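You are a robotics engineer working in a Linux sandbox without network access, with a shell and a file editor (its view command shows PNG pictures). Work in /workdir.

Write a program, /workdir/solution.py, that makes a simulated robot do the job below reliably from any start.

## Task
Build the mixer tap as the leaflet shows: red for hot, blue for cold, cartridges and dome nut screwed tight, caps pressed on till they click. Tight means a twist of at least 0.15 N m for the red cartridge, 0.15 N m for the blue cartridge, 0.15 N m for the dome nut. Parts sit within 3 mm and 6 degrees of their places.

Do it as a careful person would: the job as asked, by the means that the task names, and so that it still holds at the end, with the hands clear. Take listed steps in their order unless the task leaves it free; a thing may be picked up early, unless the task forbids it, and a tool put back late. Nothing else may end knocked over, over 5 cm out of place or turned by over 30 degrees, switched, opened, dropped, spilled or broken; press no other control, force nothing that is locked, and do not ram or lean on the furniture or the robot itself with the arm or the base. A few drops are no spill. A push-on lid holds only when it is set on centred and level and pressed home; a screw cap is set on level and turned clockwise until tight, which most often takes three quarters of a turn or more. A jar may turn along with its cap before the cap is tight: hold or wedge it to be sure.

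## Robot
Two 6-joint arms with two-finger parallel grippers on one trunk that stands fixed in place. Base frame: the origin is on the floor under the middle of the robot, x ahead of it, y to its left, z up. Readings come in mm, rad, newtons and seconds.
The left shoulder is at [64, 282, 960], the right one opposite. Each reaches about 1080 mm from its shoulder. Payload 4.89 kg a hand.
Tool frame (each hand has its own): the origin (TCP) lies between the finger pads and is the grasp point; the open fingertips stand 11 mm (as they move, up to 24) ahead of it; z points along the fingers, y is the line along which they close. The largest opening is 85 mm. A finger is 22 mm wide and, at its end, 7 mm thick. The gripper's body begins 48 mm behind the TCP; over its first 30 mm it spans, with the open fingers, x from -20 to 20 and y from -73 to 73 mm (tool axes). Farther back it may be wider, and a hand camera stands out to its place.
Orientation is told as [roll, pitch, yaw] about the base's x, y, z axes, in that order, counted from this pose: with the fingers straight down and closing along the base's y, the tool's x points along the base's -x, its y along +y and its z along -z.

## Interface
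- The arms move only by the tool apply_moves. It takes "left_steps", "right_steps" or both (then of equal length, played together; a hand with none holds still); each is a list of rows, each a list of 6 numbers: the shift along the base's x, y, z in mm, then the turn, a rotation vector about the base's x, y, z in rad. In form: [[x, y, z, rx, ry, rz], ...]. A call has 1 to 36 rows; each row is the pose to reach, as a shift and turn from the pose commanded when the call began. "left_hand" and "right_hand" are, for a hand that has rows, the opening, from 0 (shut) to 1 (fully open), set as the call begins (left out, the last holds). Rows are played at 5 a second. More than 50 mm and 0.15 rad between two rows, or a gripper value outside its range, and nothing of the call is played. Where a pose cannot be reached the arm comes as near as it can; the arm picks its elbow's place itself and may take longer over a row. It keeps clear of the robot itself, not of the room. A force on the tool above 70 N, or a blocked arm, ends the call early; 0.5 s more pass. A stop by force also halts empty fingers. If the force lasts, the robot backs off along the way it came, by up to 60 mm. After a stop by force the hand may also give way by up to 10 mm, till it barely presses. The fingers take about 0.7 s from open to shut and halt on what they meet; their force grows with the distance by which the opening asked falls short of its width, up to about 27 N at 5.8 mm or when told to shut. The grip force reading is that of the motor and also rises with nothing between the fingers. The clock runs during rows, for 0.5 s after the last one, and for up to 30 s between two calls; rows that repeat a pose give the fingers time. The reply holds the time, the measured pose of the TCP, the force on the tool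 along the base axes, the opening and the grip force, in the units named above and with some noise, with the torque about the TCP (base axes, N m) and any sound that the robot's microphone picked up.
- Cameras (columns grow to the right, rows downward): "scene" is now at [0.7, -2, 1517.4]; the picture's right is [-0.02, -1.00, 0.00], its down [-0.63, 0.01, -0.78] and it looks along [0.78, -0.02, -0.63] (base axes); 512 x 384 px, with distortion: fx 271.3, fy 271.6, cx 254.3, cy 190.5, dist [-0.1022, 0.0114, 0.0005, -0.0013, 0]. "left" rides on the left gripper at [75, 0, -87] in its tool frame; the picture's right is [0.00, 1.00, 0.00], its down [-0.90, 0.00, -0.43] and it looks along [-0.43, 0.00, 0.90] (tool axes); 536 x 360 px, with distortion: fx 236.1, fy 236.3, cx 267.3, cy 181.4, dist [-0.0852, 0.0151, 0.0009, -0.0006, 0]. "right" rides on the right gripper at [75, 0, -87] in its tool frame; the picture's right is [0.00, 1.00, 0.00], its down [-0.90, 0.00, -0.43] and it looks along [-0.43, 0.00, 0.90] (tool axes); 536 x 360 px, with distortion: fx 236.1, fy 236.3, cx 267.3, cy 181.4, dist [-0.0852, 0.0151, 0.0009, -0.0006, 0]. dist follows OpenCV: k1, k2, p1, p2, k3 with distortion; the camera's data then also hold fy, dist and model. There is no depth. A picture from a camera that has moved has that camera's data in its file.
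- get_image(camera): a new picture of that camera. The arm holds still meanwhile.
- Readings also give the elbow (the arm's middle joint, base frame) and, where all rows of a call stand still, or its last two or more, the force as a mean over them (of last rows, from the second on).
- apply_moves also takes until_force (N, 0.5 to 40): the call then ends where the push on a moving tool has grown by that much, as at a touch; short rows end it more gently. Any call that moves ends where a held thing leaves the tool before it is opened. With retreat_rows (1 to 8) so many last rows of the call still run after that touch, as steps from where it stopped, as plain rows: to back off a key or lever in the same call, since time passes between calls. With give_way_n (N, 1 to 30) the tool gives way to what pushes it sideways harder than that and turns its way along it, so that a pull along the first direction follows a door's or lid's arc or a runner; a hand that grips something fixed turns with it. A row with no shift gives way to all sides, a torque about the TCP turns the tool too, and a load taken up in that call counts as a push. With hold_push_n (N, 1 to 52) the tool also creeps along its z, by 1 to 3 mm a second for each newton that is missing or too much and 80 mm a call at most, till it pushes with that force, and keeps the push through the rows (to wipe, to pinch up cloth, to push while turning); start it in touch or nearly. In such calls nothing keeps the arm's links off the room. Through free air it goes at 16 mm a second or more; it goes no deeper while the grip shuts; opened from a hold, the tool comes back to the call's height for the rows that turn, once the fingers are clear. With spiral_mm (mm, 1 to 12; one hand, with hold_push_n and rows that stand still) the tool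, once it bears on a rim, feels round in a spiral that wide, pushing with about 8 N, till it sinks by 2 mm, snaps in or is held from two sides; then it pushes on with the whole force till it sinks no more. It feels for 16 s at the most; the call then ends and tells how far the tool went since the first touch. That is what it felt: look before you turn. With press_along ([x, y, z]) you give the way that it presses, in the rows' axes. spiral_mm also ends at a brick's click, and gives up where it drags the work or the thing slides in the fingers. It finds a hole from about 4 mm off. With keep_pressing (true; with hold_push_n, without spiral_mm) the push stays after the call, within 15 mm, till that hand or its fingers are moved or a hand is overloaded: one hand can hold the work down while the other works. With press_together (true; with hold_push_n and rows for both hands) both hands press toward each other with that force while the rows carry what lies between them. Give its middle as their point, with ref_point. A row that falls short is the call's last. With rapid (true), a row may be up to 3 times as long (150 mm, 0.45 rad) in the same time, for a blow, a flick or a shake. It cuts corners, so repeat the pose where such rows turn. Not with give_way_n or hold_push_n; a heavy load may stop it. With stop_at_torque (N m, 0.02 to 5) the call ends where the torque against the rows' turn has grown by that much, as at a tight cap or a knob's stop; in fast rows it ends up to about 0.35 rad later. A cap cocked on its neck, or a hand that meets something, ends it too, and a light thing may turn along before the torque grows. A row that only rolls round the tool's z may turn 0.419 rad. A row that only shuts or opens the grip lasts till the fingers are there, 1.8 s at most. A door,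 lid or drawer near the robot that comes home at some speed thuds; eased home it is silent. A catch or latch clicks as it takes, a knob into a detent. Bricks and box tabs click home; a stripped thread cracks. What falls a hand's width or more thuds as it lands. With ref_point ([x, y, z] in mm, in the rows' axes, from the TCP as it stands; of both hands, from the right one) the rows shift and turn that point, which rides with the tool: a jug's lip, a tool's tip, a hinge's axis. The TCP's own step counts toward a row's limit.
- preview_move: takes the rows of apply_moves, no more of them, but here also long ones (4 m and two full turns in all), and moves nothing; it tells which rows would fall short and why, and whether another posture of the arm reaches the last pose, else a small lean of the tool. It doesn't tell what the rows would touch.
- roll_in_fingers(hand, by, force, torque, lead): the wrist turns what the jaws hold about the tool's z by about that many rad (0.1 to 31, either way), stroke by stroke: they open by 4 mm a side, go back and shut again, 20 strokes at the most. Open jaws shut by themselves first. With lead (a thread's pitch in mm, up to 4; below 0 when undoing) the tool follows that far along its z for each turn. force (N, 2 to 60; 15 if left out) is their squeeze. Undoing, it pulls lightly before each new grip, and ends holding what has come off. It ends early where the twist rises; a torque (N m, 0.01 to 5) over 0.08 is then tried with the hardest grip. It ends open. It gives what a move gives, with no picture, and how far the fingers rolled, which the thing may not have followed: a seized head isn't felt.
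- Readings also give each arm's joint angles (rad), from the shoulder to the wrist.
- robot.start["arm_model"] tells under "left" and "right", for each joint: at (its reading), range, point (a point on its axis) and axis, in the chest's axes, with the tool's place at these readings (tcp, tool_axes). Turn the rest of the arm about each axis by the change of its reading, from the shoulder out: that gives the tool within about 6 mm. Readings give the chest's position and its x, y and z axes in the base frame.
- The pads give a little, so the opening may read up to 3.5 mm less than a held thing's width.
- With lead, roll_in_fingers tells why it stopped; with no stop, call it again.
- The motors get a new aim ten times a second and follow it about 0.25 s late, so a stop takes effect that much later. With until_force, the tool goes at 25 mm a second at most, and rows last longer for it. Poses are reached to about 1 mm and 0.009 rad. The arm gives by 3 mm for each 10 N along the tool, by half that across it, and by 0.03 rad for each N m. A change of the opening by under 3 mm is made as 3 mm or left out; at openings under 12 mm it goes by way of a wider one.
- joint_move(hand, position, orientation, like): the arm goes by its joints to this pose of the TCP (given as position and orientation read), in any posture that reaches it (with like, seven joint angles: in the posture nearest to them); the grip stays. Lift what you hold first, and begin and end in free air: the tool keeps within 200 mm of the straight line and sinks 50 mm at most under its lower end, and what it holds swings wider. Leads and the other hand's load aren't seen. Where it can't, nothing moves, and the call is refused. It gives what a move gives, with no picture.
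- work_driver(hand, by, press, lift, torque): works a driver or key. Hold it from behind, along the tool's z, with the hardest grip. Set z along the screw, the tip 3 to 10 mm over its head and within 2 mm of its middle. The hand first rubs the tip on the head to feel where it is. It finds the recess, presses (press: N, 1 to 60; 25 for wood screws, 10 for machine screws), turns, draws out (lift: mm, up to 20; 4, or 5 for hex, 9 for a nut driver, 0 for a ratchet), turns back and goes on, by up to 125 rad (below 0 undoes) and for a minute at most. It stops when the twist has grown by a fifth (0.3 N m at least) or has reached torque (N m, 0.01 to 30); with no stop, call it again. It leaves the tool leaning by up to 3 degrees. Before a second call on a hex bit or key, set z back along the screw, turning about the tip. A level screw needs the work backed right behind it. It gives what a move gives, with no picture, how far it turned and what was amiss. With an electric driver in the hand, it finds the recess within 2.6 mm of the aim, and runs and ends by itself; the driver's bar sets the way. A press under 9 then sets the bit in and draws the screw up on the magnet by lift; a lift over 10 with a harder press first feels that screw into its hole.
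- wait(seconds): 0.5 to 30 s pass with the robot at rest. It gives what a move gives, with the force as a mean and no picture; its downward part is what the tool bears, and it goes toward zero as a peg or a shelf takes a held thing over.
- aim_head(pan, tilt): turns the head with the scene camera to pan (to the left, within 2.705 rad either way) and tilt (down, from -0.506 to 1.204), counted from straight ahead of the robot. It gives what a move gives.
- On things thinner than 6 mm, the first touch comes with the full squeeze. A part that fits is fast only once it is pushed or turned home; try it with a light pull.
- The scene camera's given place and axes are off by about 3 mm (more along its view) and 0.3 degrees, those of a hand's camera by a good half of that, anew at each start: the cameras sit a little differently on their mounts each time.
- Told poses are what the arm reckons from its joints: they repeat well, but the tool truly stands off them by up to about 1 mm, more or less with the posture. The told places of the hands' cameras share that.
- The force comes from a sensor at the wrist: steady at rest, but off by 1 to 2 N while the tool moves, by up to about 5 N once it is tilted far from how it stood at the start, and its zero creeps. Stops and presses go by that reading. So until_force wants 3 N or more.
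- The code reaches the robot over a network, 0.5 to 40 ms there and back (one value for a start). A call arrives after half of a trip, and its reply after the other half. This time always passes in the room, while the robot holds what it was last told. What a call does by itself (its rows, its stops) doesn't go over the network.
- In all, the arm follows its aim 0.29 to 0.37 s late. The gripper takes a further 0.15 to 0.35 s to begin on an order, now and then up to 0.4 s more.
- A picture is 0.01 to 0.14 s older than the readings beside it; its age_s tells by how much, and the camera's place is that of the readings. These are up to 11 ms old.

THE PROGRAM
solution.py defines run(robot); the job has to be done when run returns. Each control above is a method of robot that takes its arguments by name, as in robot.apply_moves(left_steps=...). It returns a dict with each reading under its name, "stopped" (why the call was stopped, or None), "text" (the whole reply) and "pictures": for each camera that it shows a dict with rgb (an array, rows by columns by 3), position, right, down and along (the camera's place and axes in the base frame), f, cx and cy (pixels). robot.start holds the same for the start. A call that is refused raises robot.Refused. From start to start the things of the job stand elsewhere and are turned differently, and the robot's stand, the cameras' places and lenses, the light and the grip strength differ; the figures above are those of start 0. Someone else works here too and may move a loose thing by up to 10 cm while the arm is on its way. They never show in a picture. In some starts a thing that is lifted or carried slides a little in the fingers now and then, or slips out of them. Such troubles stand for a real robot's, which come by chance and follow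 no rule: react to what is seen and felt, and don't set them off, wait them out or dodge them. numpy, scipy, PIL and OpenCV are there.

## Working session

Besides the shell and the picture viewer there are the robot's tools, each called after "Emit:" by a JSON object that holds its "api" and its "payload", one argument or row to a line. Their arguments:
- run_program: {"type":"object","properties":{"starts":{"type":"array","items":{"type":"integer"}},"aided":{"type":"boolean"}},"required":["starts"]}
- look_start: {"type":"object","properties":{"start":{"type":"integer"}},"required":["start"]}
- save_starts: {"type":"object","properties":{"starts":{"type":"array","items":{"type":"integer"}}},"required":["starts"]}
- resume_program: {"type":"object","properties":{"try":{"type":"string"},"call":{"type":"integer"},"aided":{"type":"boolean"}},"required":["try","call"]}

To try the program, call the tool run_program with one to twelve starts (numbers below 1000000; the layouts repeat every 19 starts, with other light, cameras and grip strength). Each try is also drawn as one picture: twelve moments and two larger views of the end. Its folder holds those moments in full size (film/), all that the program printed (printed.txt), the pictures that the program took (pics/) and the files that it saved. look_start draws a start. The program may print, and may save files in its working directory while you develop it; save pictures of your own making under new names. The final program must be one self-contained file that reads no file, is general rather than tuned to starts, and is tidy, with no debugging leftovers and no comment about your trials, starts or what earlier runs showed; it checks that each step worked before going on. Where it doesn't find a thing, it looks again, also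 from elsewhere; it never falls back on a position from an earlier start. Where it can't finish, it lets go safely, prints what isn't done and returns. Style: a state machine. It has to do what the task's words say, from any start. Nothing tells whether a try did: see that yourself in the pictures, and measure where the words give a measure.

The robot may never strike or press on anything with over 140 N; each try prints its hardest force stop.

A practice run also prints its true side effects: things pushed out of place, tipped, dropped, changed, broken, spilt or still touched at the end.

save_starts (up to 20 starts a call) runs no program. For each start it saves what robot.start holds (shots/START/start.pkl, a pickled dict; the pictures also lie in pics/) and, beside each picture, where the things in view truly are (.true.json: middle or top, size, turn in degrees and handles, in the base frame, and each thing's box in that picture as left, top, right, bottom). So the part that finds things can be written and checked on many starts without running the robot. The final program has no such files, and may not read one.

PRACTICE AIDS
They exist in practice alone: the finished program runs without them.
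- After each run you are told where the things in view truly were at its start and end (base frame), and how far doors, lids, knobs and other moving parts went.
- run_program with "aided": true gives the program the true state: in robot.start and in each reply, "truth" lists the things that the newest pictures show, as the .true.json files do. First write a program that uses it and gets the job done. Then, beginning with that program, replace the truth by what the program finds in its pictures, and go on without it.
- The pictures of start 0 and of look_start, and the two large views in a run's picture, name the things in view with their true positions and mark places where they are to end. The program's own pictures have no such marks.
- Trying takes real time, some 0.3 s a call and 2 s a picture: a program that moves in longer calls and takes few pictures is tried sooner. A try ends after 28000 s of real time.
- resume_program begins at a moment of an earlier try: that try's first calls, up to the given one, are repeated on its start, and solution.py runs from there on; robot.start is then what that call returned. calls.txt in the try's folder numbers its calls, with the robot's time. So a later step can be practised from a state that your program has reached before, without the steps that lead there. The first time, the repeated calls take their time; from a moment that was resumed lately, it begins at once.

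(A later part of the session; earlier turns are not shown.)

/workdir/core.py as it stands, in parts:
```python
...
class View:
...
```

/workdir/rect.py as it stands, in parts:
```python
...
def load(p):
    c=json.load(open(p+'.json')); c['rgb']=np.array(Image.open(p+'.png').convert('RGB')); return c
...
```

```bash
mkdir -p /workdir/src; cd /workdir/src; cat > a_model.py <<'E'
"""Assembles a mixer tap with two arms.

Lengths are in mm and angles in rad. x and y are those of the base frame; heights count from the worktop.
"""
import math
from collections import namedtuple
from dataclasses import dataclass
from enum import Enum, auto

import cv2
import numpy as np
from scipy import ndimage
from scipy.optimize import least_squares, minimize
from scipy.spatial.transform import Rotation

# ---------------------------------------------------------------- the tap

TRAY_FLOOR = 4.0
PLATE_TOP = 12.0
DOT_HEIGHT = 12.4
DOT_SIZE = 22.0
DOT_TO_AXIS = 53.1
HOT, POST, COLD = -75.0, 0.0, 75.0
THREAD_PITCH = 1.5


@dataclass(frozen=True, eq=False)
class Kind:
    """A sort of part. Its heights count from its foot."""
    name: str
    width: float            # between the fingers
    grip: float             # height of the fingertips
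    columns: tuple          # the room it takes, as (offset along its heading, radius, top)
    rest: float = TRAY_FLOOR
    faces: int = 0          # ways round in which it can be gripped; 0 for any
    thin: bool = False
    turns: float = 0.0      # rad that its thread takes

    @property
    def height(self):
        return max(top for _, _, top in self.columns)


SEAL = Kind("rubber seal", 19, 3.0, ((0, 10, 8),), thin=True)
RED_CARTRIDGE = Kind("red cartridge", 26, 10.0, ((0, 15, 19), (0, 11, 29), (0, 4, 65)), faces=6, turns=21)
BLUE_CARTRIDGE = Kind("blue cartridge", 26, 10.0, RED_CARTRIDGE.columns, faces=6, turns=21)
COVER = Kind("chrome cover", 44, 8.0, ((0, 22, 28),))
HANDLE = Kind("tap handle", 46, 5.0, ((0, 23, 22),), faces=8)
RED_CAP = Kind("red handle cap", 19, 3.5, ((0, 10, 13),), thin=True)
BLUE_CAP = Kind("blue handle cap", 19, 3.5, RED_CAP.columns, thin=True)
RING = Kind("glide ring", 35, -1.0, ((0, 18, 5),), rest=12.0, thin=True)
SPOUT = Kind("swivel spout", 35, 11.0,
             ((0, 18, 36),) + tuple((d, 10, min(70, 26 + d / 2)) for d in range(25, 150, 12)), faces=2)
NUT = Kind("dome nut", 33, 4.0, ((0, 17, 22),), turns=42)

# One step of the leaflet: where along the body the part goes, and its foot's height at first touch and when home.
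Step = namedtuple("Step", "kind place mouth seat")
LEAFLET = (
    Step(SEAL, HOT, 50, 34), Step(SEAL, COLD, 50, 34),
    Step(RED_CARTRIDGE, HOT, 50, 43.5), Step(BLUE_CARTRIDGE, COLD, 50, 43.5),
    Step(COVER, HOT, 108, 50), Step(COVER, COLD, 108, 50),
    Step(HANDLE, HOT, 108, 78), Step(HANDLE, COLD, 108, 78),
    Step(RED_CAP, HOT, 108, 101), Step(BLUE_CAP, COLD, 108, 101),
    Step(RING, POST, 105, 46), Step(SPOUT, POST, 105, 51), Step(RING, POST, 105, 87),
    Step(NUT, POST, 105, 92),
)
BODY_COLUMNS = ((HOT, 25, 50), (COLD, 25, 50), (-40, 18, 30), (40, 18, 30),
                (POST, 18, 46), (POST, 10, 92), (POST, 4, 105))

# ---------------------------------------------------------------- geometry

UP = np.array([0.0, 0.0, 1.0])


def wrap(angle, period=2 * math.pi):
    return (angle + period / 2) % period - period / 2


def heading(angle):
    return np.array([math.cos(angle), math.sin(angle), 0.0])


def at_height(point, height):
    return np.array([point[0], point[1], height], float)


def apart(a, b):
    return math.hypot(a[0] - b[0], a[1] - b[1])


@dataclass(eq=False)
class Part:
    kind: Kind
    foot: np.ndarray
    yaw: float = 0.0

    def columns(self):
        return [(*(self.foot + offset * heading(self.yaw))[:2], radius, self.foot[2] + top)
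                for offset, radius, top in self.kind.columns]


class Body(namedtuple("Body", "x y yaw")):
    """The middle post's place, and the way from the hot side to the cold side."""

    def point(self, along, height, front=0.0):
        return at_height(self, height) + along * heading(self.yaw) + front * heading(self.front)

    @property
    def front(self):
        return self.yaw - math.pi / 2

    def dots(self):
        return np.array([self.point(side, DOT_HEIGHT, DOT_TO_AXIS) for side in (HOT, COLD)])

    def columns(self):
        return [(*self.point(along, 0)[:2], radius, top) for along, radius, top in BODY_COLUMNS]


class Pose(namedtuple("Pose", "at yaw tilt")):
    """A tool pose. The fingers close along a level line and lean by tilt towards the heading yaw."""

    @property
    def axes(self):
        c, s, ct, st = math.cos(self.yaw), math.sin(self.yaw), math.cos(self.tilt), math.sin(self.tilt)
        return np.array([[-c * ct, -s, c * st], [-s * ct, c, s * st], [-st, 0.0, -ct]])

    def raised(self, by):
        return self._replace(at=self.at + by * UP)

    def level_with(self, height):
        return self._replace(at=at_height(self.at, height))


def holding(foot, hold, yaw, tilt):
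    """The pose that brings the point hold, given in the tool's axes, to foot."""
    return Pose(foot - Pose(None, yaw, tilt).axes @ hold, yaw, tilt)

# ---------------------------------------------------------------- the hand's shape


FINGER_HALF_WIDTH = 11.0
CAMERA_AT = np.array([75.0, 0.0, -87.0])
CAMERA_AXES = np.array([[0.0, 1.0, 0.0], [-0.903, 0.0, -0.43], [-0.43, 0.0, 0.903]]).T


def tip_length(opening):
    """How far the fingertips stand ahead of the TCP."""
    return math.sqrt(57.15 ** 2 - (opening / 2 - 4.9) ** 2) - 33.0


def finger_points(opening):
    inner, tip = opening / 2, tip_length(opening)
    knuckle = max(inner + 30, 62)
    outline = ((11, inner, 0), (11, inner + 7, 0), (11, inner + 7, 10), (11, inner + 7, 20), (11, inner + 8, 30),
               (15, inner + 18, 40), (18, inner + 30, 50), (20, (inner + 30 + knuckle) / 2, 62), (20, knuckle, 75))
    return np.array([(across * x, side * y, tip - back) for x, y, back in outline
                     for side in (-1, 1) for across in (-1, -0.5, 0, 0.5, 1)])


def hand_points(opening):
    """Points on the outside of the fingers, the gripper's body and the camera, in the tool's axes."""
    palm = [(x, y, -48) for x in (-20, 0, 20) for y in range(-40, 41, 10)]
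    wrist = [40 * heading(a) - 78 * UP for a in np.arange(0, 2 * math.pi, 0.3)]
    camera = [CAMERA_AT + (x, y, z) for x in (-20, -10, 0, 10, 20) for y in (-20, -10, 0, 10, 20) for z in (16, -20)]
    return np.vstack([finger_points(opening), palm, wrist, camera])


def nominal_hold(kind, tilt):
    """Where a part's foot lies in the tool's axes when it is gripped as it should be."""
    lean = math.sin(tilt)
    across = (14.0 if kind.thin else -6.0) * lean
    corner = kind.grip - 3.0 * abs(lean)
    under_tips = corner + FINGER_HALF_WIDTH * abs(lean) - across * lean
    return np.array([across, 0.0, tip_length(kind.width)]) - under_tips * Pose(None, 0.0, tilt).axes[2]


def clearance(pose, points, columns):
    """The least gap between points that ride with the tool and some upright columns."""
    if not len(columns):
        return math.inf
    world = (pose.at + points @ pose.axes.T)[:, None]
    columns = np.asarray(columns)
    beside = np.hypot(world[..., 0] - columns[:, 0], world[..., 1] - columns[:, 1]) - columns[:, 2]
    return np.maximum(beside, world[..., 2] - columns[:, 3]).min()
E
cat > b_arm.py <<'E'

# ---------------------------------------------------------------- moving an arm


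ROLL_LIMIT = 2.95
SPARE_REACH = 5.0
USUAL_WORKTOP = 860.0
STILL = [0.0] * 6


class Trouble(Exception):
    """Something kept a state from doing its work."""


class Arm:
    def __init__(self, robot, side):
        self.robot, self.side = robot, side
        self.sign = 1.0 if side == "left" else -1.0
        self.reading = robot.start
        self.worktop = USUAL_WORKTOP
        self.mount = np.zeros(6)
        self.parked = False

    @property
    def position(self):
        return np.array(self.reading[self.side + "_position"], float) - self.worktop * UP

    @property
    def axes(self):
        return Rotation.from_euler("xyz", self.reading[self.side + "_orientation"]).as_matrix() * (-1, 1, -1)

    @property
    def pose(self):
        axes = self.axes
        return Pose(self.position, math.atan2(-axes[0, 1], axes[1, 1]), math.atan2(-axes[2, 0], -axes[2, 2]))

    @property
    def opening(self):
        return self.reading[self.side + "_grip_width"]

    @property
    def force(self):
        return np.array(self.reading[self.side + "_ft_force"], float)

    def twist_about(self, point):
        """The torque on the tool about the upright line through a point."""
        return self.reading[self.side + "_wrist_torque"][2] + np.cross(self.position - point, self.force)[2]

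    def posture(self, pose):
        """The reach to spare, the wrist's roll and the arm's bearing at a pose."""
        axes = pose.axes
        x, y, z = pose.at - 242.0 * axes[:, 2] - (60.0, 420.0 * self.sign, 960.0 - self.worktop)
        bearing = math.atan2(y, x) + math.asin(134.0 * self.sign / max(math.hypot(x, y), 140.0))
        c, s = math.cos(bearing), math.sin(bearing)
        link = np.array([-axes[2, 2] * c, -axes[2, 2] * s, axes[0, 2] * c + axes[1, 2] * s])
        link /= math.sqrt(link @ link)
        spare = 816.5 - math.hypot((x - 100 * link[0]) * c + (y - 100 * link[1]) * s, z - 100 * link[2])
        return spare, math.atan2(-link @ axes[:, 1], -link @ axes[:, 0]), bearing

    def reaches(self, *poses):
        return all(spare >= SPARE_REACH and abs(roll) <= ROLL_LIMIT for spare, roll, _ in map(self.posture, poses))

    def unwound(self, pose):
        """The pose's yaw, counted so that the way between two such yaws stays within the wrist's range."""
        _, roll, bearing = self.posture(pose)
        return bearing + roll + wrap(pose.yaw - bearing - roll)

    def drawn_in(self, pose):
        """The pose, brought nearer to the shoulder as far as the reach demands."""
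        for _ in range(4):
            spare, _, bearing = self.posture(pose)
            if spare < SPARE_REACH - 1:
                pose = pose._replace(at=pose.at + (spare - SPARE_REACH + 1) * heading(bearing))
        return pose

    def play(self, rows, opening=None, **options):
        """Plays rows, and tells whether they were stopped."""
        if opening is not None:
            options[self.side + "_hand"] = min(opening / 85.0, 1.0)
        self.parked = False
        self.reading = self.robot.apply_moves(**{self.side + "_steps": [list(map(float, r)) for r in rows]}, **options)
        return bool(self.reading["stopped"])

    def follow(self, path, stride=45.0, turn=0.14, **options):
        """Goes along a finely drawn path of poses, and tells whether it was stopped."""
        places = np.array([pose.at for pose in path])
        axes = np.array([pose.axes for pose in path])
        done = 0
        while done < len(path):
            turns = Rotation.from_matrix(axes[done:] @ self.axes.T).as_rotvec()
            shifts = np.hstack([places[done:] - self.position, turns])
            rows, last = [], np.zeros(6)
            for k, row in enumerate(shifts):
                ahead = shifts[min(k + 1, len(shifts) - 1)] - last
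                if k == len(shifts) - 1 or max(np.linalg.norm(ahead[:3]) / stride, np.linalg.norm(ahead[3:]) / turn) > 1:
                    rows.append(row)
                    last = row
                    if len(rows) == 35 or np.linalg.norm(row[3:]) > 2.9:
                        break
            done += k + 1
            if self.play(rows + rows[-1:] * (done == len(path)), **options):
                return True
        return False

    def go(self, *goals, **options):
        """Goes straight from goal to goal, and tells whether it was stopped."""
        path, start = [], self.pose
        for goal in goals:
            yaws = self.unwound(start), self.unwound(goal)
            count = int(np.linalg.norm(goal.at - start.at) * 3 / options.get("stride", 12)
                        + 40 * (abs(yaws[1] - yaws[0]) + abs(goal.tilt - start.tilt))) + 1
            path += [self.drawn_in(Pose(start.at + share * (goal.at - start.at), yaws[0] + share * (yaws[1] - yaws[0]),
                                        start.tilt + share * (goal.tilt - start.tilt)))
                     for share in np.arange(1, count + 1) / count]
            start = goal
        return self.follow(path, **options)

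    def travel(self, *goals, **options):
        """Goes through what should be free air."""
        stopped = self.go(*goals, **options)
        if stopped or np.linalg.norm(self.position - self.drawn_in(goals[-1]).at) > 8:
            raise Trouble(f"the {self.side} hand did not get where it was sent")

    def trim(self, goal, tolerance=0.5):
        """Works off what is left of the error at a goal."""
        for _ in range(4):
            error = goal.at - self.position
            turn = Rotation.from_matrix(goal.axes @ self.axes.T).as_rotvec()
            if np.abs(error[:2]).max() <= tolerance and abs(error[2]) < 1.5 and np.abs(turn).max() < 0.008:
                break
            self.play([np.r_[error, turn]])

    def sink(self, depth, stride, force):
        """Goes straight down, and tells whether it met something."""
        while depth > 0:
            leg = min(depth, 36 * stride)
            count = math.ceil(leg / stride)
            if self.play([[0, 0, -leg * (k + 1) / count, 0, 0, 0] for k in range(count)], until_force=force):
                return True
            depth -= leg
        return False

    def press(self, force, rows=4, **options):
        self.play([STILL] * rows, hold_push_n=force, press_along=[0, 0, -1], **options)

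    def set_fingers(self, opening):
        self.play([STILL], opening)

    def park(self):
        if not self.parked:
            rest = Pose(np.array([450.0, 420.0 * self.sign, 260.0]), 0.0, 0.0)
            self.travel(self.pose.level_with(max(self.position[2], 180.0)), rest)
            self.parked = True

    def look(self):
        return View(self.robot.get_image(camera=self.side)["pictures"][self.side], self.worktop, self.mount)
E
cat > d_plan.py <<'E'

# ---------------------------------------------------------------- choosing poses


TILTS = np.radians([0] + [sign * size for size in (5, 10, 14, 18, 22, 26, 30, 35) for sign in (1, -1)])
ANY_YAW = np.radians(np.arange(-180, 180, 10))
FINGER_ROOM = 16.0
LEAST_GAP = 3.0

Grasp = namedtuple("Grasp", "cost arm part yaw tilt")


def grip_yaws(kind, yaw):
    if not kind.faces:
        return ANY_YAW
    across_flats = math.pi / 2 if kind.faces == 6 else 0.0
    return yaw + across_flats + 2 * math.pi * np.arange(kind.faces) / kind.faces


def pose_cost(arm, pose, points, columns, rise):
    """How awkward it is to come down to a pose from rise above it; infinite where that can't be done."""
    if not arm.reaches(pose, pose.raised(rise)):
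        return math.inf
    gap = clearance(pose, points, columns)
    if gap < LEAST_GAP:
        return math.inf
    return 0.6 * max(0.0, 12.0 - gap) + 0.7 * abs(arm.posture(pose)[1])


def best_pose(arm, kind, foot, hold, yaws, tilt, columns, rise):
    """The cost and the pose of the handiest of some ways to hold a part at foot."""
    points = hand_points(kind.width + FINGER_ROOM)
    poses = [holding(foot, hold, yaw, tilt) for yaw in yaws]
    return min(((pose_cost(arm, pose, points, columns, rise), pose) for pose in poses), key=lambda pair: pair[0])
E
cat > /tmp/t1.py <<'E'
import sys,json,time
exec(''.join(open(f'/workdir/src/{f}.py').read() for f in ('a_model','b_arm','d_plan')))
class R: start=None
arms=[Arm(R,'left'),Arm(R,'right')]
K={k.name:k for k in (SEAL,RED_CARTRIDGE,BLUE_CARTRIDGE,COVER,HANDLE,RED_CAP,BLUE_CAP,RING,SPOUT,NUT)}
for s in range(19):
    T={}
    for c in ['scene','left','right']:
        for t in json.load(open(f'/workdir/shots/{s}/pics/000_{c}.true.json'))['things']: T[(t['name'],tuple(t['centre']))]=t
    loose=[]
    for t in T.values():
        y=math.radians(t.get('yaw',0))
        if t['name']=='mixer body': p=np.array(t['centre'])+34.5*heading(y+math.pi/2); body=Body(p[0],p[1],y)
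        elif t['name'] in K:
            k=K[t['name']]; p=at_height(t['centre'],k.rest)
            if k is SPOUT: y-=math.pi/2; p-=66*heading(y)
            loose.append(Part(k,p,y))
    built=[]; out=[]; t0=time.time()
    for st in LEAFLET:
        k=st.kind; best=(math.inf,)
        seat=body.point(st.place,st.seat if k is not SEAL else 48)
        allc=body.columns()+[c for p in built for c in p.columns()]
        top=max(c[3] for c in allc)+12
        for p in [p for p in loose if p.kind is k]:
            cols=allc+[c for q in loose if q is not p for c in q.columns()]
            cols2=[c for c in cols if apart(c,seat)>5]
            for a in arms:
                for tilt in TILTS:
                    base=abs(tilt)*57*.5
                    if base>best[0]: break
                    h=nominal_hold(k,tilt)
                    for ys,ys2 in ([([p.yaw+d],[body.front+d]) for d in(0,math.pi)] if k is SPOUT else [(grip_yaws(k,p.yaw),grip_yaws(k,body.yaw) if k is HANDLE else ANY_YAW)]):
                        c1,p1=best_pose(a,k,p.foot,h,ys,tilt,cols,85-p.foot[2])
                        c2,p2=best_pose(a,k,seat,h,ys2,tilt,cols2,top-seat[2])
                        if base+c1+c2<best[0]: best=(base+c1+c2,a,p,p1,p2)
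        if best[0]==math.inf: out.append('XXX'); continue
        loose.remove(best[2]); built.append(Part(k,seat,body.front))
        out.append('%s%+d(%d,%d)'%(best[1].side[0],round(math.degrees(best[3].tilt)),math.degrees(wrap(best[3].yaw)),math.degrees(wrap(best[4].yaw))))
    print(s,round(time.time()-t0,1),' '.join(out))
E
python /tmp/t1.py
```

```text
0 0.7 r+0(0,20) r+5(0,20) l+0(-29,-29) r+10(29,20) r+0(29,20) l+14(0,-20) l+0(0,-48) l+14(0,-2) r+0(-9,20) r+5(-9,20) r+0(0,20) r+0(-90,86) r+10(49,70) r+0(-9,80)
1 0.4 l+0(-40,-20) r+0(0,9) l+0(-29,-20) l+5(-29,-20) l+0(-9,-29) l+5(0,-40) l+0(0,-4) l+5(0,-4) r+5(-9,20) r+0(0,9) r+0(0,49) r+0(-90,-4) r+0(9,9) r+0(0,9)
2 0.5 l+0(-40,-29) r+0(0,20) l+5(-30,-29) r+0(29,20) r+0(29,9) l+0(0,-29) l+0(0,-40) l+0(0,-40) r+0(-9,9) r+0(-9,20) r+0(0,20) r+0(89,95) r+0(0,80) r+0(-9,80)
3 0.3 l+0(-29,-9) r+0(9,20) l+0(30,-9) l+0(30,-20) l+0(9,-29) l+0(0,-29) l+0(0,2) l+0(0,2) l+10(-40,-9) l+0(-40,-20) l+0(-29,-49) r+5(-91,2) r+5(9,20) r+5(0,9)
4 0.6 r+0(0,20) r+0(-9,9) l+0(-29,-20) r+0(29,9) l+0(-20,-29) r+5(40,20) l+0(0,-2) r+0(45,-2) r+0(-20,20) r+0(-9,9) r+0(-9,49) r+0(-91,-2) r+0(0,9) r+0(-9,9)
5 0.6 r+0(0,20) r+0(0,9) l+0(-29,-20) r+5(29,9) r+0(29,29) l+10(0,-40) l+0(0,-43) r+5(0,2) r+0(-9,20) r+0(-9,9) r+0(0,49) r+0(-89,2) r+0(0,9) r+0(-9,9)
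6 0.4 l+0(-40,-20) r+0(0,20) l+0(-31,-20) l+5(-31,-40) l+0(-9,-29) l+5(0,-29) l+0(0,0) l+5(-45,-44) r+5(-9,29) r+0(0,20) r+0(0,49) r+0(-90,0) r+0(9,9) r+0(0,9)
7 0.7 r+0(-9,9) r+0(-9,9) r+0(29,9) r+0(29,9) l+0(-9,-40) r+0(29,9) l+0(0,-42) r+0(45,2) r+0(-20,9) r+0(-20,9) r+0(-9,9) r+0(-90,91) r+14(99,70) r+0(-20,80)
8 0.4 r+0(9,29) l+0(-40,-20) l+0(-29,-20) l+0(-29,-20) r+0(40,29) l+0(9,-20) l+0(0,-2) l+0(0,-2) r+0(-9,29) r+0(0,20) r+0(9,29) r+0(-90,88) r+0(0,70) r+0(0,80)
9 0.3 r+0(9,29) r+0(9,20) l+0(29,-20) l+0(29,-29) r+0(40,29) l+0(9,-29) l+0(0,2) l+0(0,-43) r+0(0,29) r+0(0,20) r+0(9,49) r+0(-90,2) r+0(9,20) r+0(0,9)
10 0.5 r+0(9,29) r+0(0,20) l+0(-29,-20) l+5(-29,-40) r+0(29,29) l+5(0,-29) l+0(0,2) l+5(0,-43) r+0(-9,29) r+0(0,20) r+0(0,49) r+0(-90,2) r+0(9,20) r+0(0,9)
11 0.4 l+0(-40,-20) r+0(0,20) l+0(-29,-20) l+0(-29,-29) l+0(-9,-20) l+0(0,-29) l+0(0,-39) l+0(0,-39) r+0(-9,29) r+0(-9,20) r+0(0,59) r+0(-90,5) r+0(0,20) r+0(-9,20)
12 0.5 r+0(0,20) r+0(0,9) l+0(-29,-20) r+5(29,9) r+0(29,29) l+5(0,-40) l+0(0,-3) l+5(0,-48) r+0(-9,20) r+0(-9,9) r+0(0,49) r+0(-90,-3) r+0(0,9) r+0(-9,9)
13 0.7 l+10(-29,-20) r+0(0,9) l+5(-29,-20) r+14(29,9) l+5(-9,-29) l+18(0,-49) l+5(0,-3) l+18(0,-48) r+10(-9,20) r+0(0,9) r+5(0,49) r+5(-90,-3) r+5(9,9) r+5(0,9)
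14 0.6 l+0(-29,-9) r+0(9,20) l+0(29,-9) l+10(29,-9) l+0(9,-29) r+10(40,20) l+0(0,-2) l+10(0,-2) r+18(0,29) r+0(0,20) r+10(9,59) r+10(-90,-2) r+10(9,9) r+10(0,9)
15 0.6 r+0(0,9) r+0(9,20) l+10(-30,-29) l+0(-30,-29) r+0(29,9) l+0(0,-29) l+10(0,-4) l+0(0,-49) r+0(-9,9) r+0(0,20) r+0(0,20) r+0(89,85) r+0(9,70) r+0(-9,70)
16 0.6 r+5(0,29) r+0(0,9) l+0(-32,-20) r+10(26,9) l+0(0,-29) r+0(29,29) l+0(-3,-3) l+14(-3,-48) r+5(-9,20) r+0(-9,9) r+0(0,49) r+0(-90,-3) r+0(-9,9) r+0(-9,9)
17 0.6 r+0(0,20) r+0(-9,9) l+5(-29,-20) r+0(30,9) r+0(29,20) r+5(40,20) r+0(45,38) l+18(0,-51) r+0(-20,20) r+0(-9,9) r+0(0,49) r+0(-90,-6) r+0(-9,9) r+0(-9,9)
18 0.6 l+5(-29,-20) r+0(0,9) l+5(-29,-20) l+14(-29,-49) l+5(-9,-29) l+14(0,-49) l+5(0,-3) l+14(0,-48) r+14(-9,20) r+0(0,9) r+5(0,49) r+5(-90,-3) r+5(9,9) r+5(0,9)
```

```bash
cd /workdir/src; cat > c_see.py <<'E'

# ---------------------------------------------------------------- seeing


def lens_pixels(lens, points):
    """Where points, given in a camera's axes, fall in its picture."""
    depth = np.maximum(points[..., 2], 1.0)
    x, y = np.clip(points[..., 0] / depth, -1.9, 1.9), np.clip(points[..., 1] / depth, -1.9, 1.9)
    k1, k2, p1, p2, k3 = lens["dist"]
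    r2 = x * x + y * y
    gain = 1 + r2 * (k1 + r2 * (k2 + r2 * k3))
    return np.stack([lens["f"] * (x * gain + 2 * p1 * x * y + p2 * (r2 + 2 * x * x)) + lens["cx"],
                     lens["fy"] * (y * gain + p1 * (r2 + 2 * y * y) + 2 * p2 * x * y) + lens["cy"]], -1)


class View:
    """A picture, with its camera's place corrected by mount (a shift in mm and a turn in mrad)."""

    def __init__(self, picture, worktop, mount=np.zeros(6)):
        self.picture = picture
        self.rgb = np.asarray(picture["rgb"])
        axes = np.array([picture["right"], picture["down"], picture["along"]], float).T
        self.eye = np.array(picture["position"], float) - worktop * UP + axes @ mount[:3]
        self.axes = axes @ Rotation.from_rotvec(mount[3:] * 1e-3).as_matrix()

    def project(self, points):
        return lens_pixels(self.picture, (points - self.eye) @ self.axes)

    def colours(self, points):
        """The colours seen at a table of points; not a number outside the picture."""
        pixels = self.project(points).astype(np.float32)
        return cv2.remap(self.rgb.astype(np.float32), pixels[..., 0], pixels[..., 1], cv2.INTER_LINEAR,
                         borderValue=(np.nan,) * 4)


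def level_grid(centre, half, step):
    ticks = np.arange(-half, half + step / 2, step)
    return np.stack([*np.meshgrid(ticks, ticks, indexing="ij"), np.zeros((len(ticks), len(ticks)))], -1) + centre


def peaks(score, size, least, most):
    """The indices of a table's highest local maxima, best first."""
    found = np.argwhere((score == ndimage.maximum_filter(score, size)) & (score > least))
    return [tuple(index) for index in sorted(found, key=lambda index: -score[tuple(index)])[:most]]


def redness(rgb):
    return (rgb[..., 0] - rgb[..., 1:].max(-1)) / (rgb.sum(-1) + 20)


def blueness(rgb):
    return (rgb[..., 2] - rgb[..., :2].max(-1)) / (rgb.sum(-1) + 20)


BENCH_MIDDLE = np.array([750.0, 0.0, 0.0])
BENCH_HALF = 700.0


def find_body(view):
    """Roughly finds the body by the red and the blue dot on its plain, dark plate."""
    grid = level_grid(at_height(BENCH_MIDDLE, DOT_HEIGHT), BENCH_HALF, 2.0)
    rgb = np.nan_to_num(view.colours(grid))
    tints = [ndimage.gaussian_filter(tint(rgb), 2.5) for tint in (redness, blueness)]
    best, best_score = None, 0.0
    for red in peaks(tints[0], 11, 0.05, 25):
        for blue in peaks(tints[1], 11, 0.05, 12):
            span = grid[blue] - grid[red]
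            misfit = abs(np.linalg.norm(span) - (COLD - HOT))
            if misfit > 15:
                continue
            yaw = math.atan2(span[1], span[0])
            body = Body(*(grid[red] + span / 2 + DOT_TO_AXIS * heading(yaw + math.pi / 2))[:2], yaw)
            plate = view.colours(np.array([[body.point(along, PLATE_TOP, front) for along in range(-40, 41, 8)]
                                           for front in (55, 65, 75, 85)])).reshape(-1, 3)
            grey = plate.sum(1) + 20
            plain = np.median(np.ptp(plate, axis=1) / grey) + np.median(np.abs(grey / np.median(grey) - 1))
            score = min(tints[0][red], tints[1][blue], 0.15) + 0.15 - plain - 0.004 * misfit
            if score > best_score and np.median(grey) < 330:
                best, best_score = body, score
    return best


def dot_pixel(view, guess, tint):
    """The middle of one of the plate's dots in a picture; None unless it is seen whole."""
    centre = guess
    for half in (26, 16, 16):
        grid = level_grid(centre, half, 0.25)
        rgb = view.colours(grid)
        shade = np.nan_to_num(tint(rgb))
        core = shade > 0.6 * np.percentile(shade, 95)
        labels, count = ndimage.label(core)
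        if not count or np.percentile(shade, 95) < 0.08:
            return None
        core = labels == 1 + np.argmax(np.bincount(labels.ravel())[1:])
        centre = grid[core].mean(0)
    radius = np.linalg.norm(grid - centre, axis=-1)
    if np.isnan(rgb[radius < 15]).any():
        return None
    plate, paint = np.median(rgb[(radius > 13) & (radius < 15)], axis=0), np.median(rgb[radius < 8], axis=0)
    chroma = paint - plate - (paint - plate) @ plate / (plate @ plate) * plate
    share = np.nan_to_num((rgb - plate) @ chroma / (chroma @ chroma))
    weight = np.clip(2 * share - 0.5, 0, 1) * (radius < 14)
    centre = (grid * weight[..., None]).sum((0, 1)) / weight.sum()
    spread = np.linalg.eigvalsh(np.cov((grid - centre)[..., :2].reshape(-1, 2).T, aweights=weight.ravel()))
    sizes = 4 * np.sqrt(spread)
    return view.project(centre) if abs(sizes.mean() - DOT_SIZE) < 3 and np.ptp(sizes) < 1.0 else None


def dot_pixels(view, body):
    """Both dots in a picture, looked for where the body is believed to be and then everywhere."""
    for search in (False, True):
        guess = find_body(view) if search else body
        if guess is not None:
            pixels = [dot_pixel(view, dot, tint) for dot, tint in zip(guess.dots(), (redness, blueness))]
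            if all(pixel is not None for pixel in pixels):
                return np.array(pixels)
    return None


def fit_body(view, pixels, body):
    """The body's pose that explains its dots in one picture."""
    def misfit(x):
        return np.r_[(view.project(Body(*x[:3]).dots() + x[3] * UP) - pixels).ravel(), 0.1 * x[3]]
    fit = least_squares(misfit, np.r_[body, 0.0], x_scale=(1, 1, 0.01, 1))
    return Body(*fit.x[:3]) if np.abs(fit.fun).max() < 0.8 else None


def fit_mount(shots, body, worktop, worktop_doubt):
    """A hand camera's mount, the body's pose and the worktop's height from several pictures of the dots."""
    def misfit(x):
        seen = [View(picture, x[9], x[:6]).project(Body(*x[6:9]).dots()) - pixels for picture, pixels in shots]
        return np.r_[np.ravel(seen), 0.15 * x[:6] / (1.5, 1.5, 2.5, 4, 4, 4), 0.15 * (x[9] - worktop) / worktop_doubt]
    fit = least_squares(misfit, np.r_[np.zeros(6), body, worktop], x_scale="jac")
    return fit.x[:6], Body(*fit.x[6:9]), fit.x[9], np.abs(fit.fun).max()
E
cat > /workdir/ld.py <<'E'
import sys,json,time,pickle,glob,os
from PIL import Image
def src(names): return ''.join(open(f'/workdir/src/{f}').read() for f in sorted(os.listdir('/workdir/src')) if f[0] in names and f.endswith('.py'))
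def load(p):
    p=p[:-4] if p.endswith('.png') else p
    c=json.load(open(p+'.json')); c['rgb']=np.array(Image.open(p+'.png').convert('RGB')); return c
import numpy as np
E
cat > /tmp/t2.py <<'E'
import sys; sys.path.insert(0,'/workdir')
from ld import *
exec(src('abc'))
for s in range(19):
    t=[t for t in json.load(open(f'/workdir/shots/{s}/pics/000_scene.true.json'))['things'] if t['name']=='mixer body'][0]
    y=math.radians(t['yaw']); p=np.array(t['centre'])+34.5*heading(y+math.pi/2); tb=np.array([p[0],p[1],y])
    o=[]
    for c in ('scene','left','right'):
        t0=time.time(); b=find_body(View(load(f'/workdir/shots/{s}/pics/000_{c}'),860))
        o.append('None' if b is None else '%.0f %.0f %.0f'%(b.x-tb[0],b.y-tb[1],math.degrees(wrap(b.yaw-tb[2]))))
    print(s,o,round(time.time()-t0,2))
body=Body(658.5,37.5,-.035)
for h,ids in (('right',(4,6,9,11)),('left',(15,18,20,23))):
    sh=[]
    for i in ids:
        p=load(f'/workdir/runs/006_start8/pics/{i:03d}_{h}'); px=dot_pixels(View(p,860),body)
        if px is not None: sh.append((p,px))
    m,b,w,r=fit_mount(sh,body,860,.1); print(h,len(sh),m.round(2),np.round(b,3),w,r)
    print(fit_mount(sh,body,860,30))
    for f in sorted(glob.glob(f'/workdir/runs/0[01][690]_start8/pics/*_{h}.png'))[:60]:
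        v=View(load(f),860,m); px=dot_pixels(v,body)
        if px is not None:
            b=fit_body(v,px,body); print(f[-14:],None if b is None else (np.array(b)*[1,1,57.3]).round(2),end=' | ')
    print()
E
python /tmp/t2.py
```

```text
0 ['10 10 -0', '-0 4 2', 'None'] 0.21
1 ['6 7 -0', 'None', '2 -3 -1'] 0.25
2 ['1 3 -0', '-3 -2 -1', '-6 -12 -4'] 0.19
3 ['4 -1 0', '2 -0 0', '3 -5 -0'] 0.22
4 ['5 -2 -0', 'None', '-2 -2 0'] 0.25
5 ['2 3 0', '-2 -0 0', '1 3 1'] 0.23
6 ['4 0 -0', 'None', '1 3 0'] 0.19
7 ['-7 3 0', '-0 1 2', '-3 -2 -0'] 0.22
8 ['1 -0 0', '-4 -0 2', '-2 2 0'] 0.16
9 ['7 -0 0', '2 -3 -0', '-0 0 -0'] 0.16
10 ['2 -1 -0', '-3 1 0', '2 -3 -0'] 0.23
11 ['6 -2 -1', '-0 -3 -1', '0 3 0'] 0.17
12 ['8 0 -1', '-6 2 1', '-3 1 1'] 0.19
13 ['1 -2 -0', '-2 -3 -1', 'None'] 0.26
14 ['2 -1 -0', '-0 2 -0', 'None'] 0.19
15 ['1 -9 -0', 'None', '-5 -4 0'] 0.19
16 ['-4 0 -1', '-110 338 65', '-3 -5 -0'] 0.18
17 ['-1 6 -0', '-1 5 1', '-1 1 1'] 0.25
18 ['-3 -0 -0', '21 -22 -21', '3 3 -0'] 0.17
right 3 [-0.91  1.36  0.37  1.12 -2.52 -0.99] [ 6.58008e+02  3.86250e+01 -3.60000e-02] 859.9978024376732 0.1833548569848915
(array([-0.90061963,  0.95977108,  1.34556158,  1.39392889, -2.54031774,
       -1.01056707]), Body(x=np.float64(658.0075569678664), y=np.float64(38.621660403959694), yaw=np.float64(-0.03622269441416285)), np.float64(858.9273904929735), np.float64(0.18191028254966568))
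/000_right.png [657.67  37.16  -2.15] | /004_right.png [658.02  38.71  -2.06] | /009_right.png [658.15  38.53  -2.14] | /011_right.png [657.86  38.64  -2.04] | /036_right.png [658.42  38.82  -2.19] | /039_right.png [658.13  38.56  -2.23] | /050_right.png [657.9   38.66  -2.2 ] | /062_right.png [658.55  38.8   -2.2 ] | /064_right.png [658.01  38.76  -2.19] | /231_right.png [657.94  37.71  -1.77] | /252_right.png [657.84  38.15  -1.81] | /259_right.png [658.1   37.78  -1.78] | /261_right.png [658.19  37.95  -1.96] | /268_right.png [657.65  38.33  -1.86] | /272_right.png [657.8   38.08  -1.82] | /285_right.png [658.2   38.11  -1.9 ] | /307_right.png [657.87  37.89  -1.9 ] | /310_right.png [657.75  38.12  -1.87] | /315_right.png [657.95  38.17  -1.88] | /328_right.png [658.03  38.1   -1.9 ] | /331_right.png [657.66  38.08  -1.84] | /333_right.png [657.87  38.06  -1.84] | 
left 3 [-0.56  0.9  -0.89 -3.36  0.64  0.5 ] [ 6.59286e+02  3.74140e+01 -3.30000e-02] 859.9969176535113 0.12598403463458058
(array([-0.5482922 ,  0.34098939,  0.48009687, -2.98243726,  0.5724568 ,
        0.48151782]), Body(x=np.float64(659.284334267127), y=np.float64(37.40747960778751), yaw=np.float64(-0.03280469197095618)), np.float64(858.4987451992234), np.float64(0.11184139711956133))
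s/015_left.png [659.3   37.45  -1.87] | s/020_left.png [659.23  37.43  -1.88] | s/023_left.png [659.33  37.37  -1.89] | s/092_left.png [659.06  37.24  -1.88] | s/098_left.png [658.83  37.59  -1.74] | s/168_left.png [659.21  36.83  -1.57] | s/182_left.png [659.03  36.74  -1.64] | s/190_left.png [658.89  36.79  -1.72] | s/204_left.png [658.88  36.72  -1.66] | s/216_left.png [659.13  36.87  -1.71] | 
```

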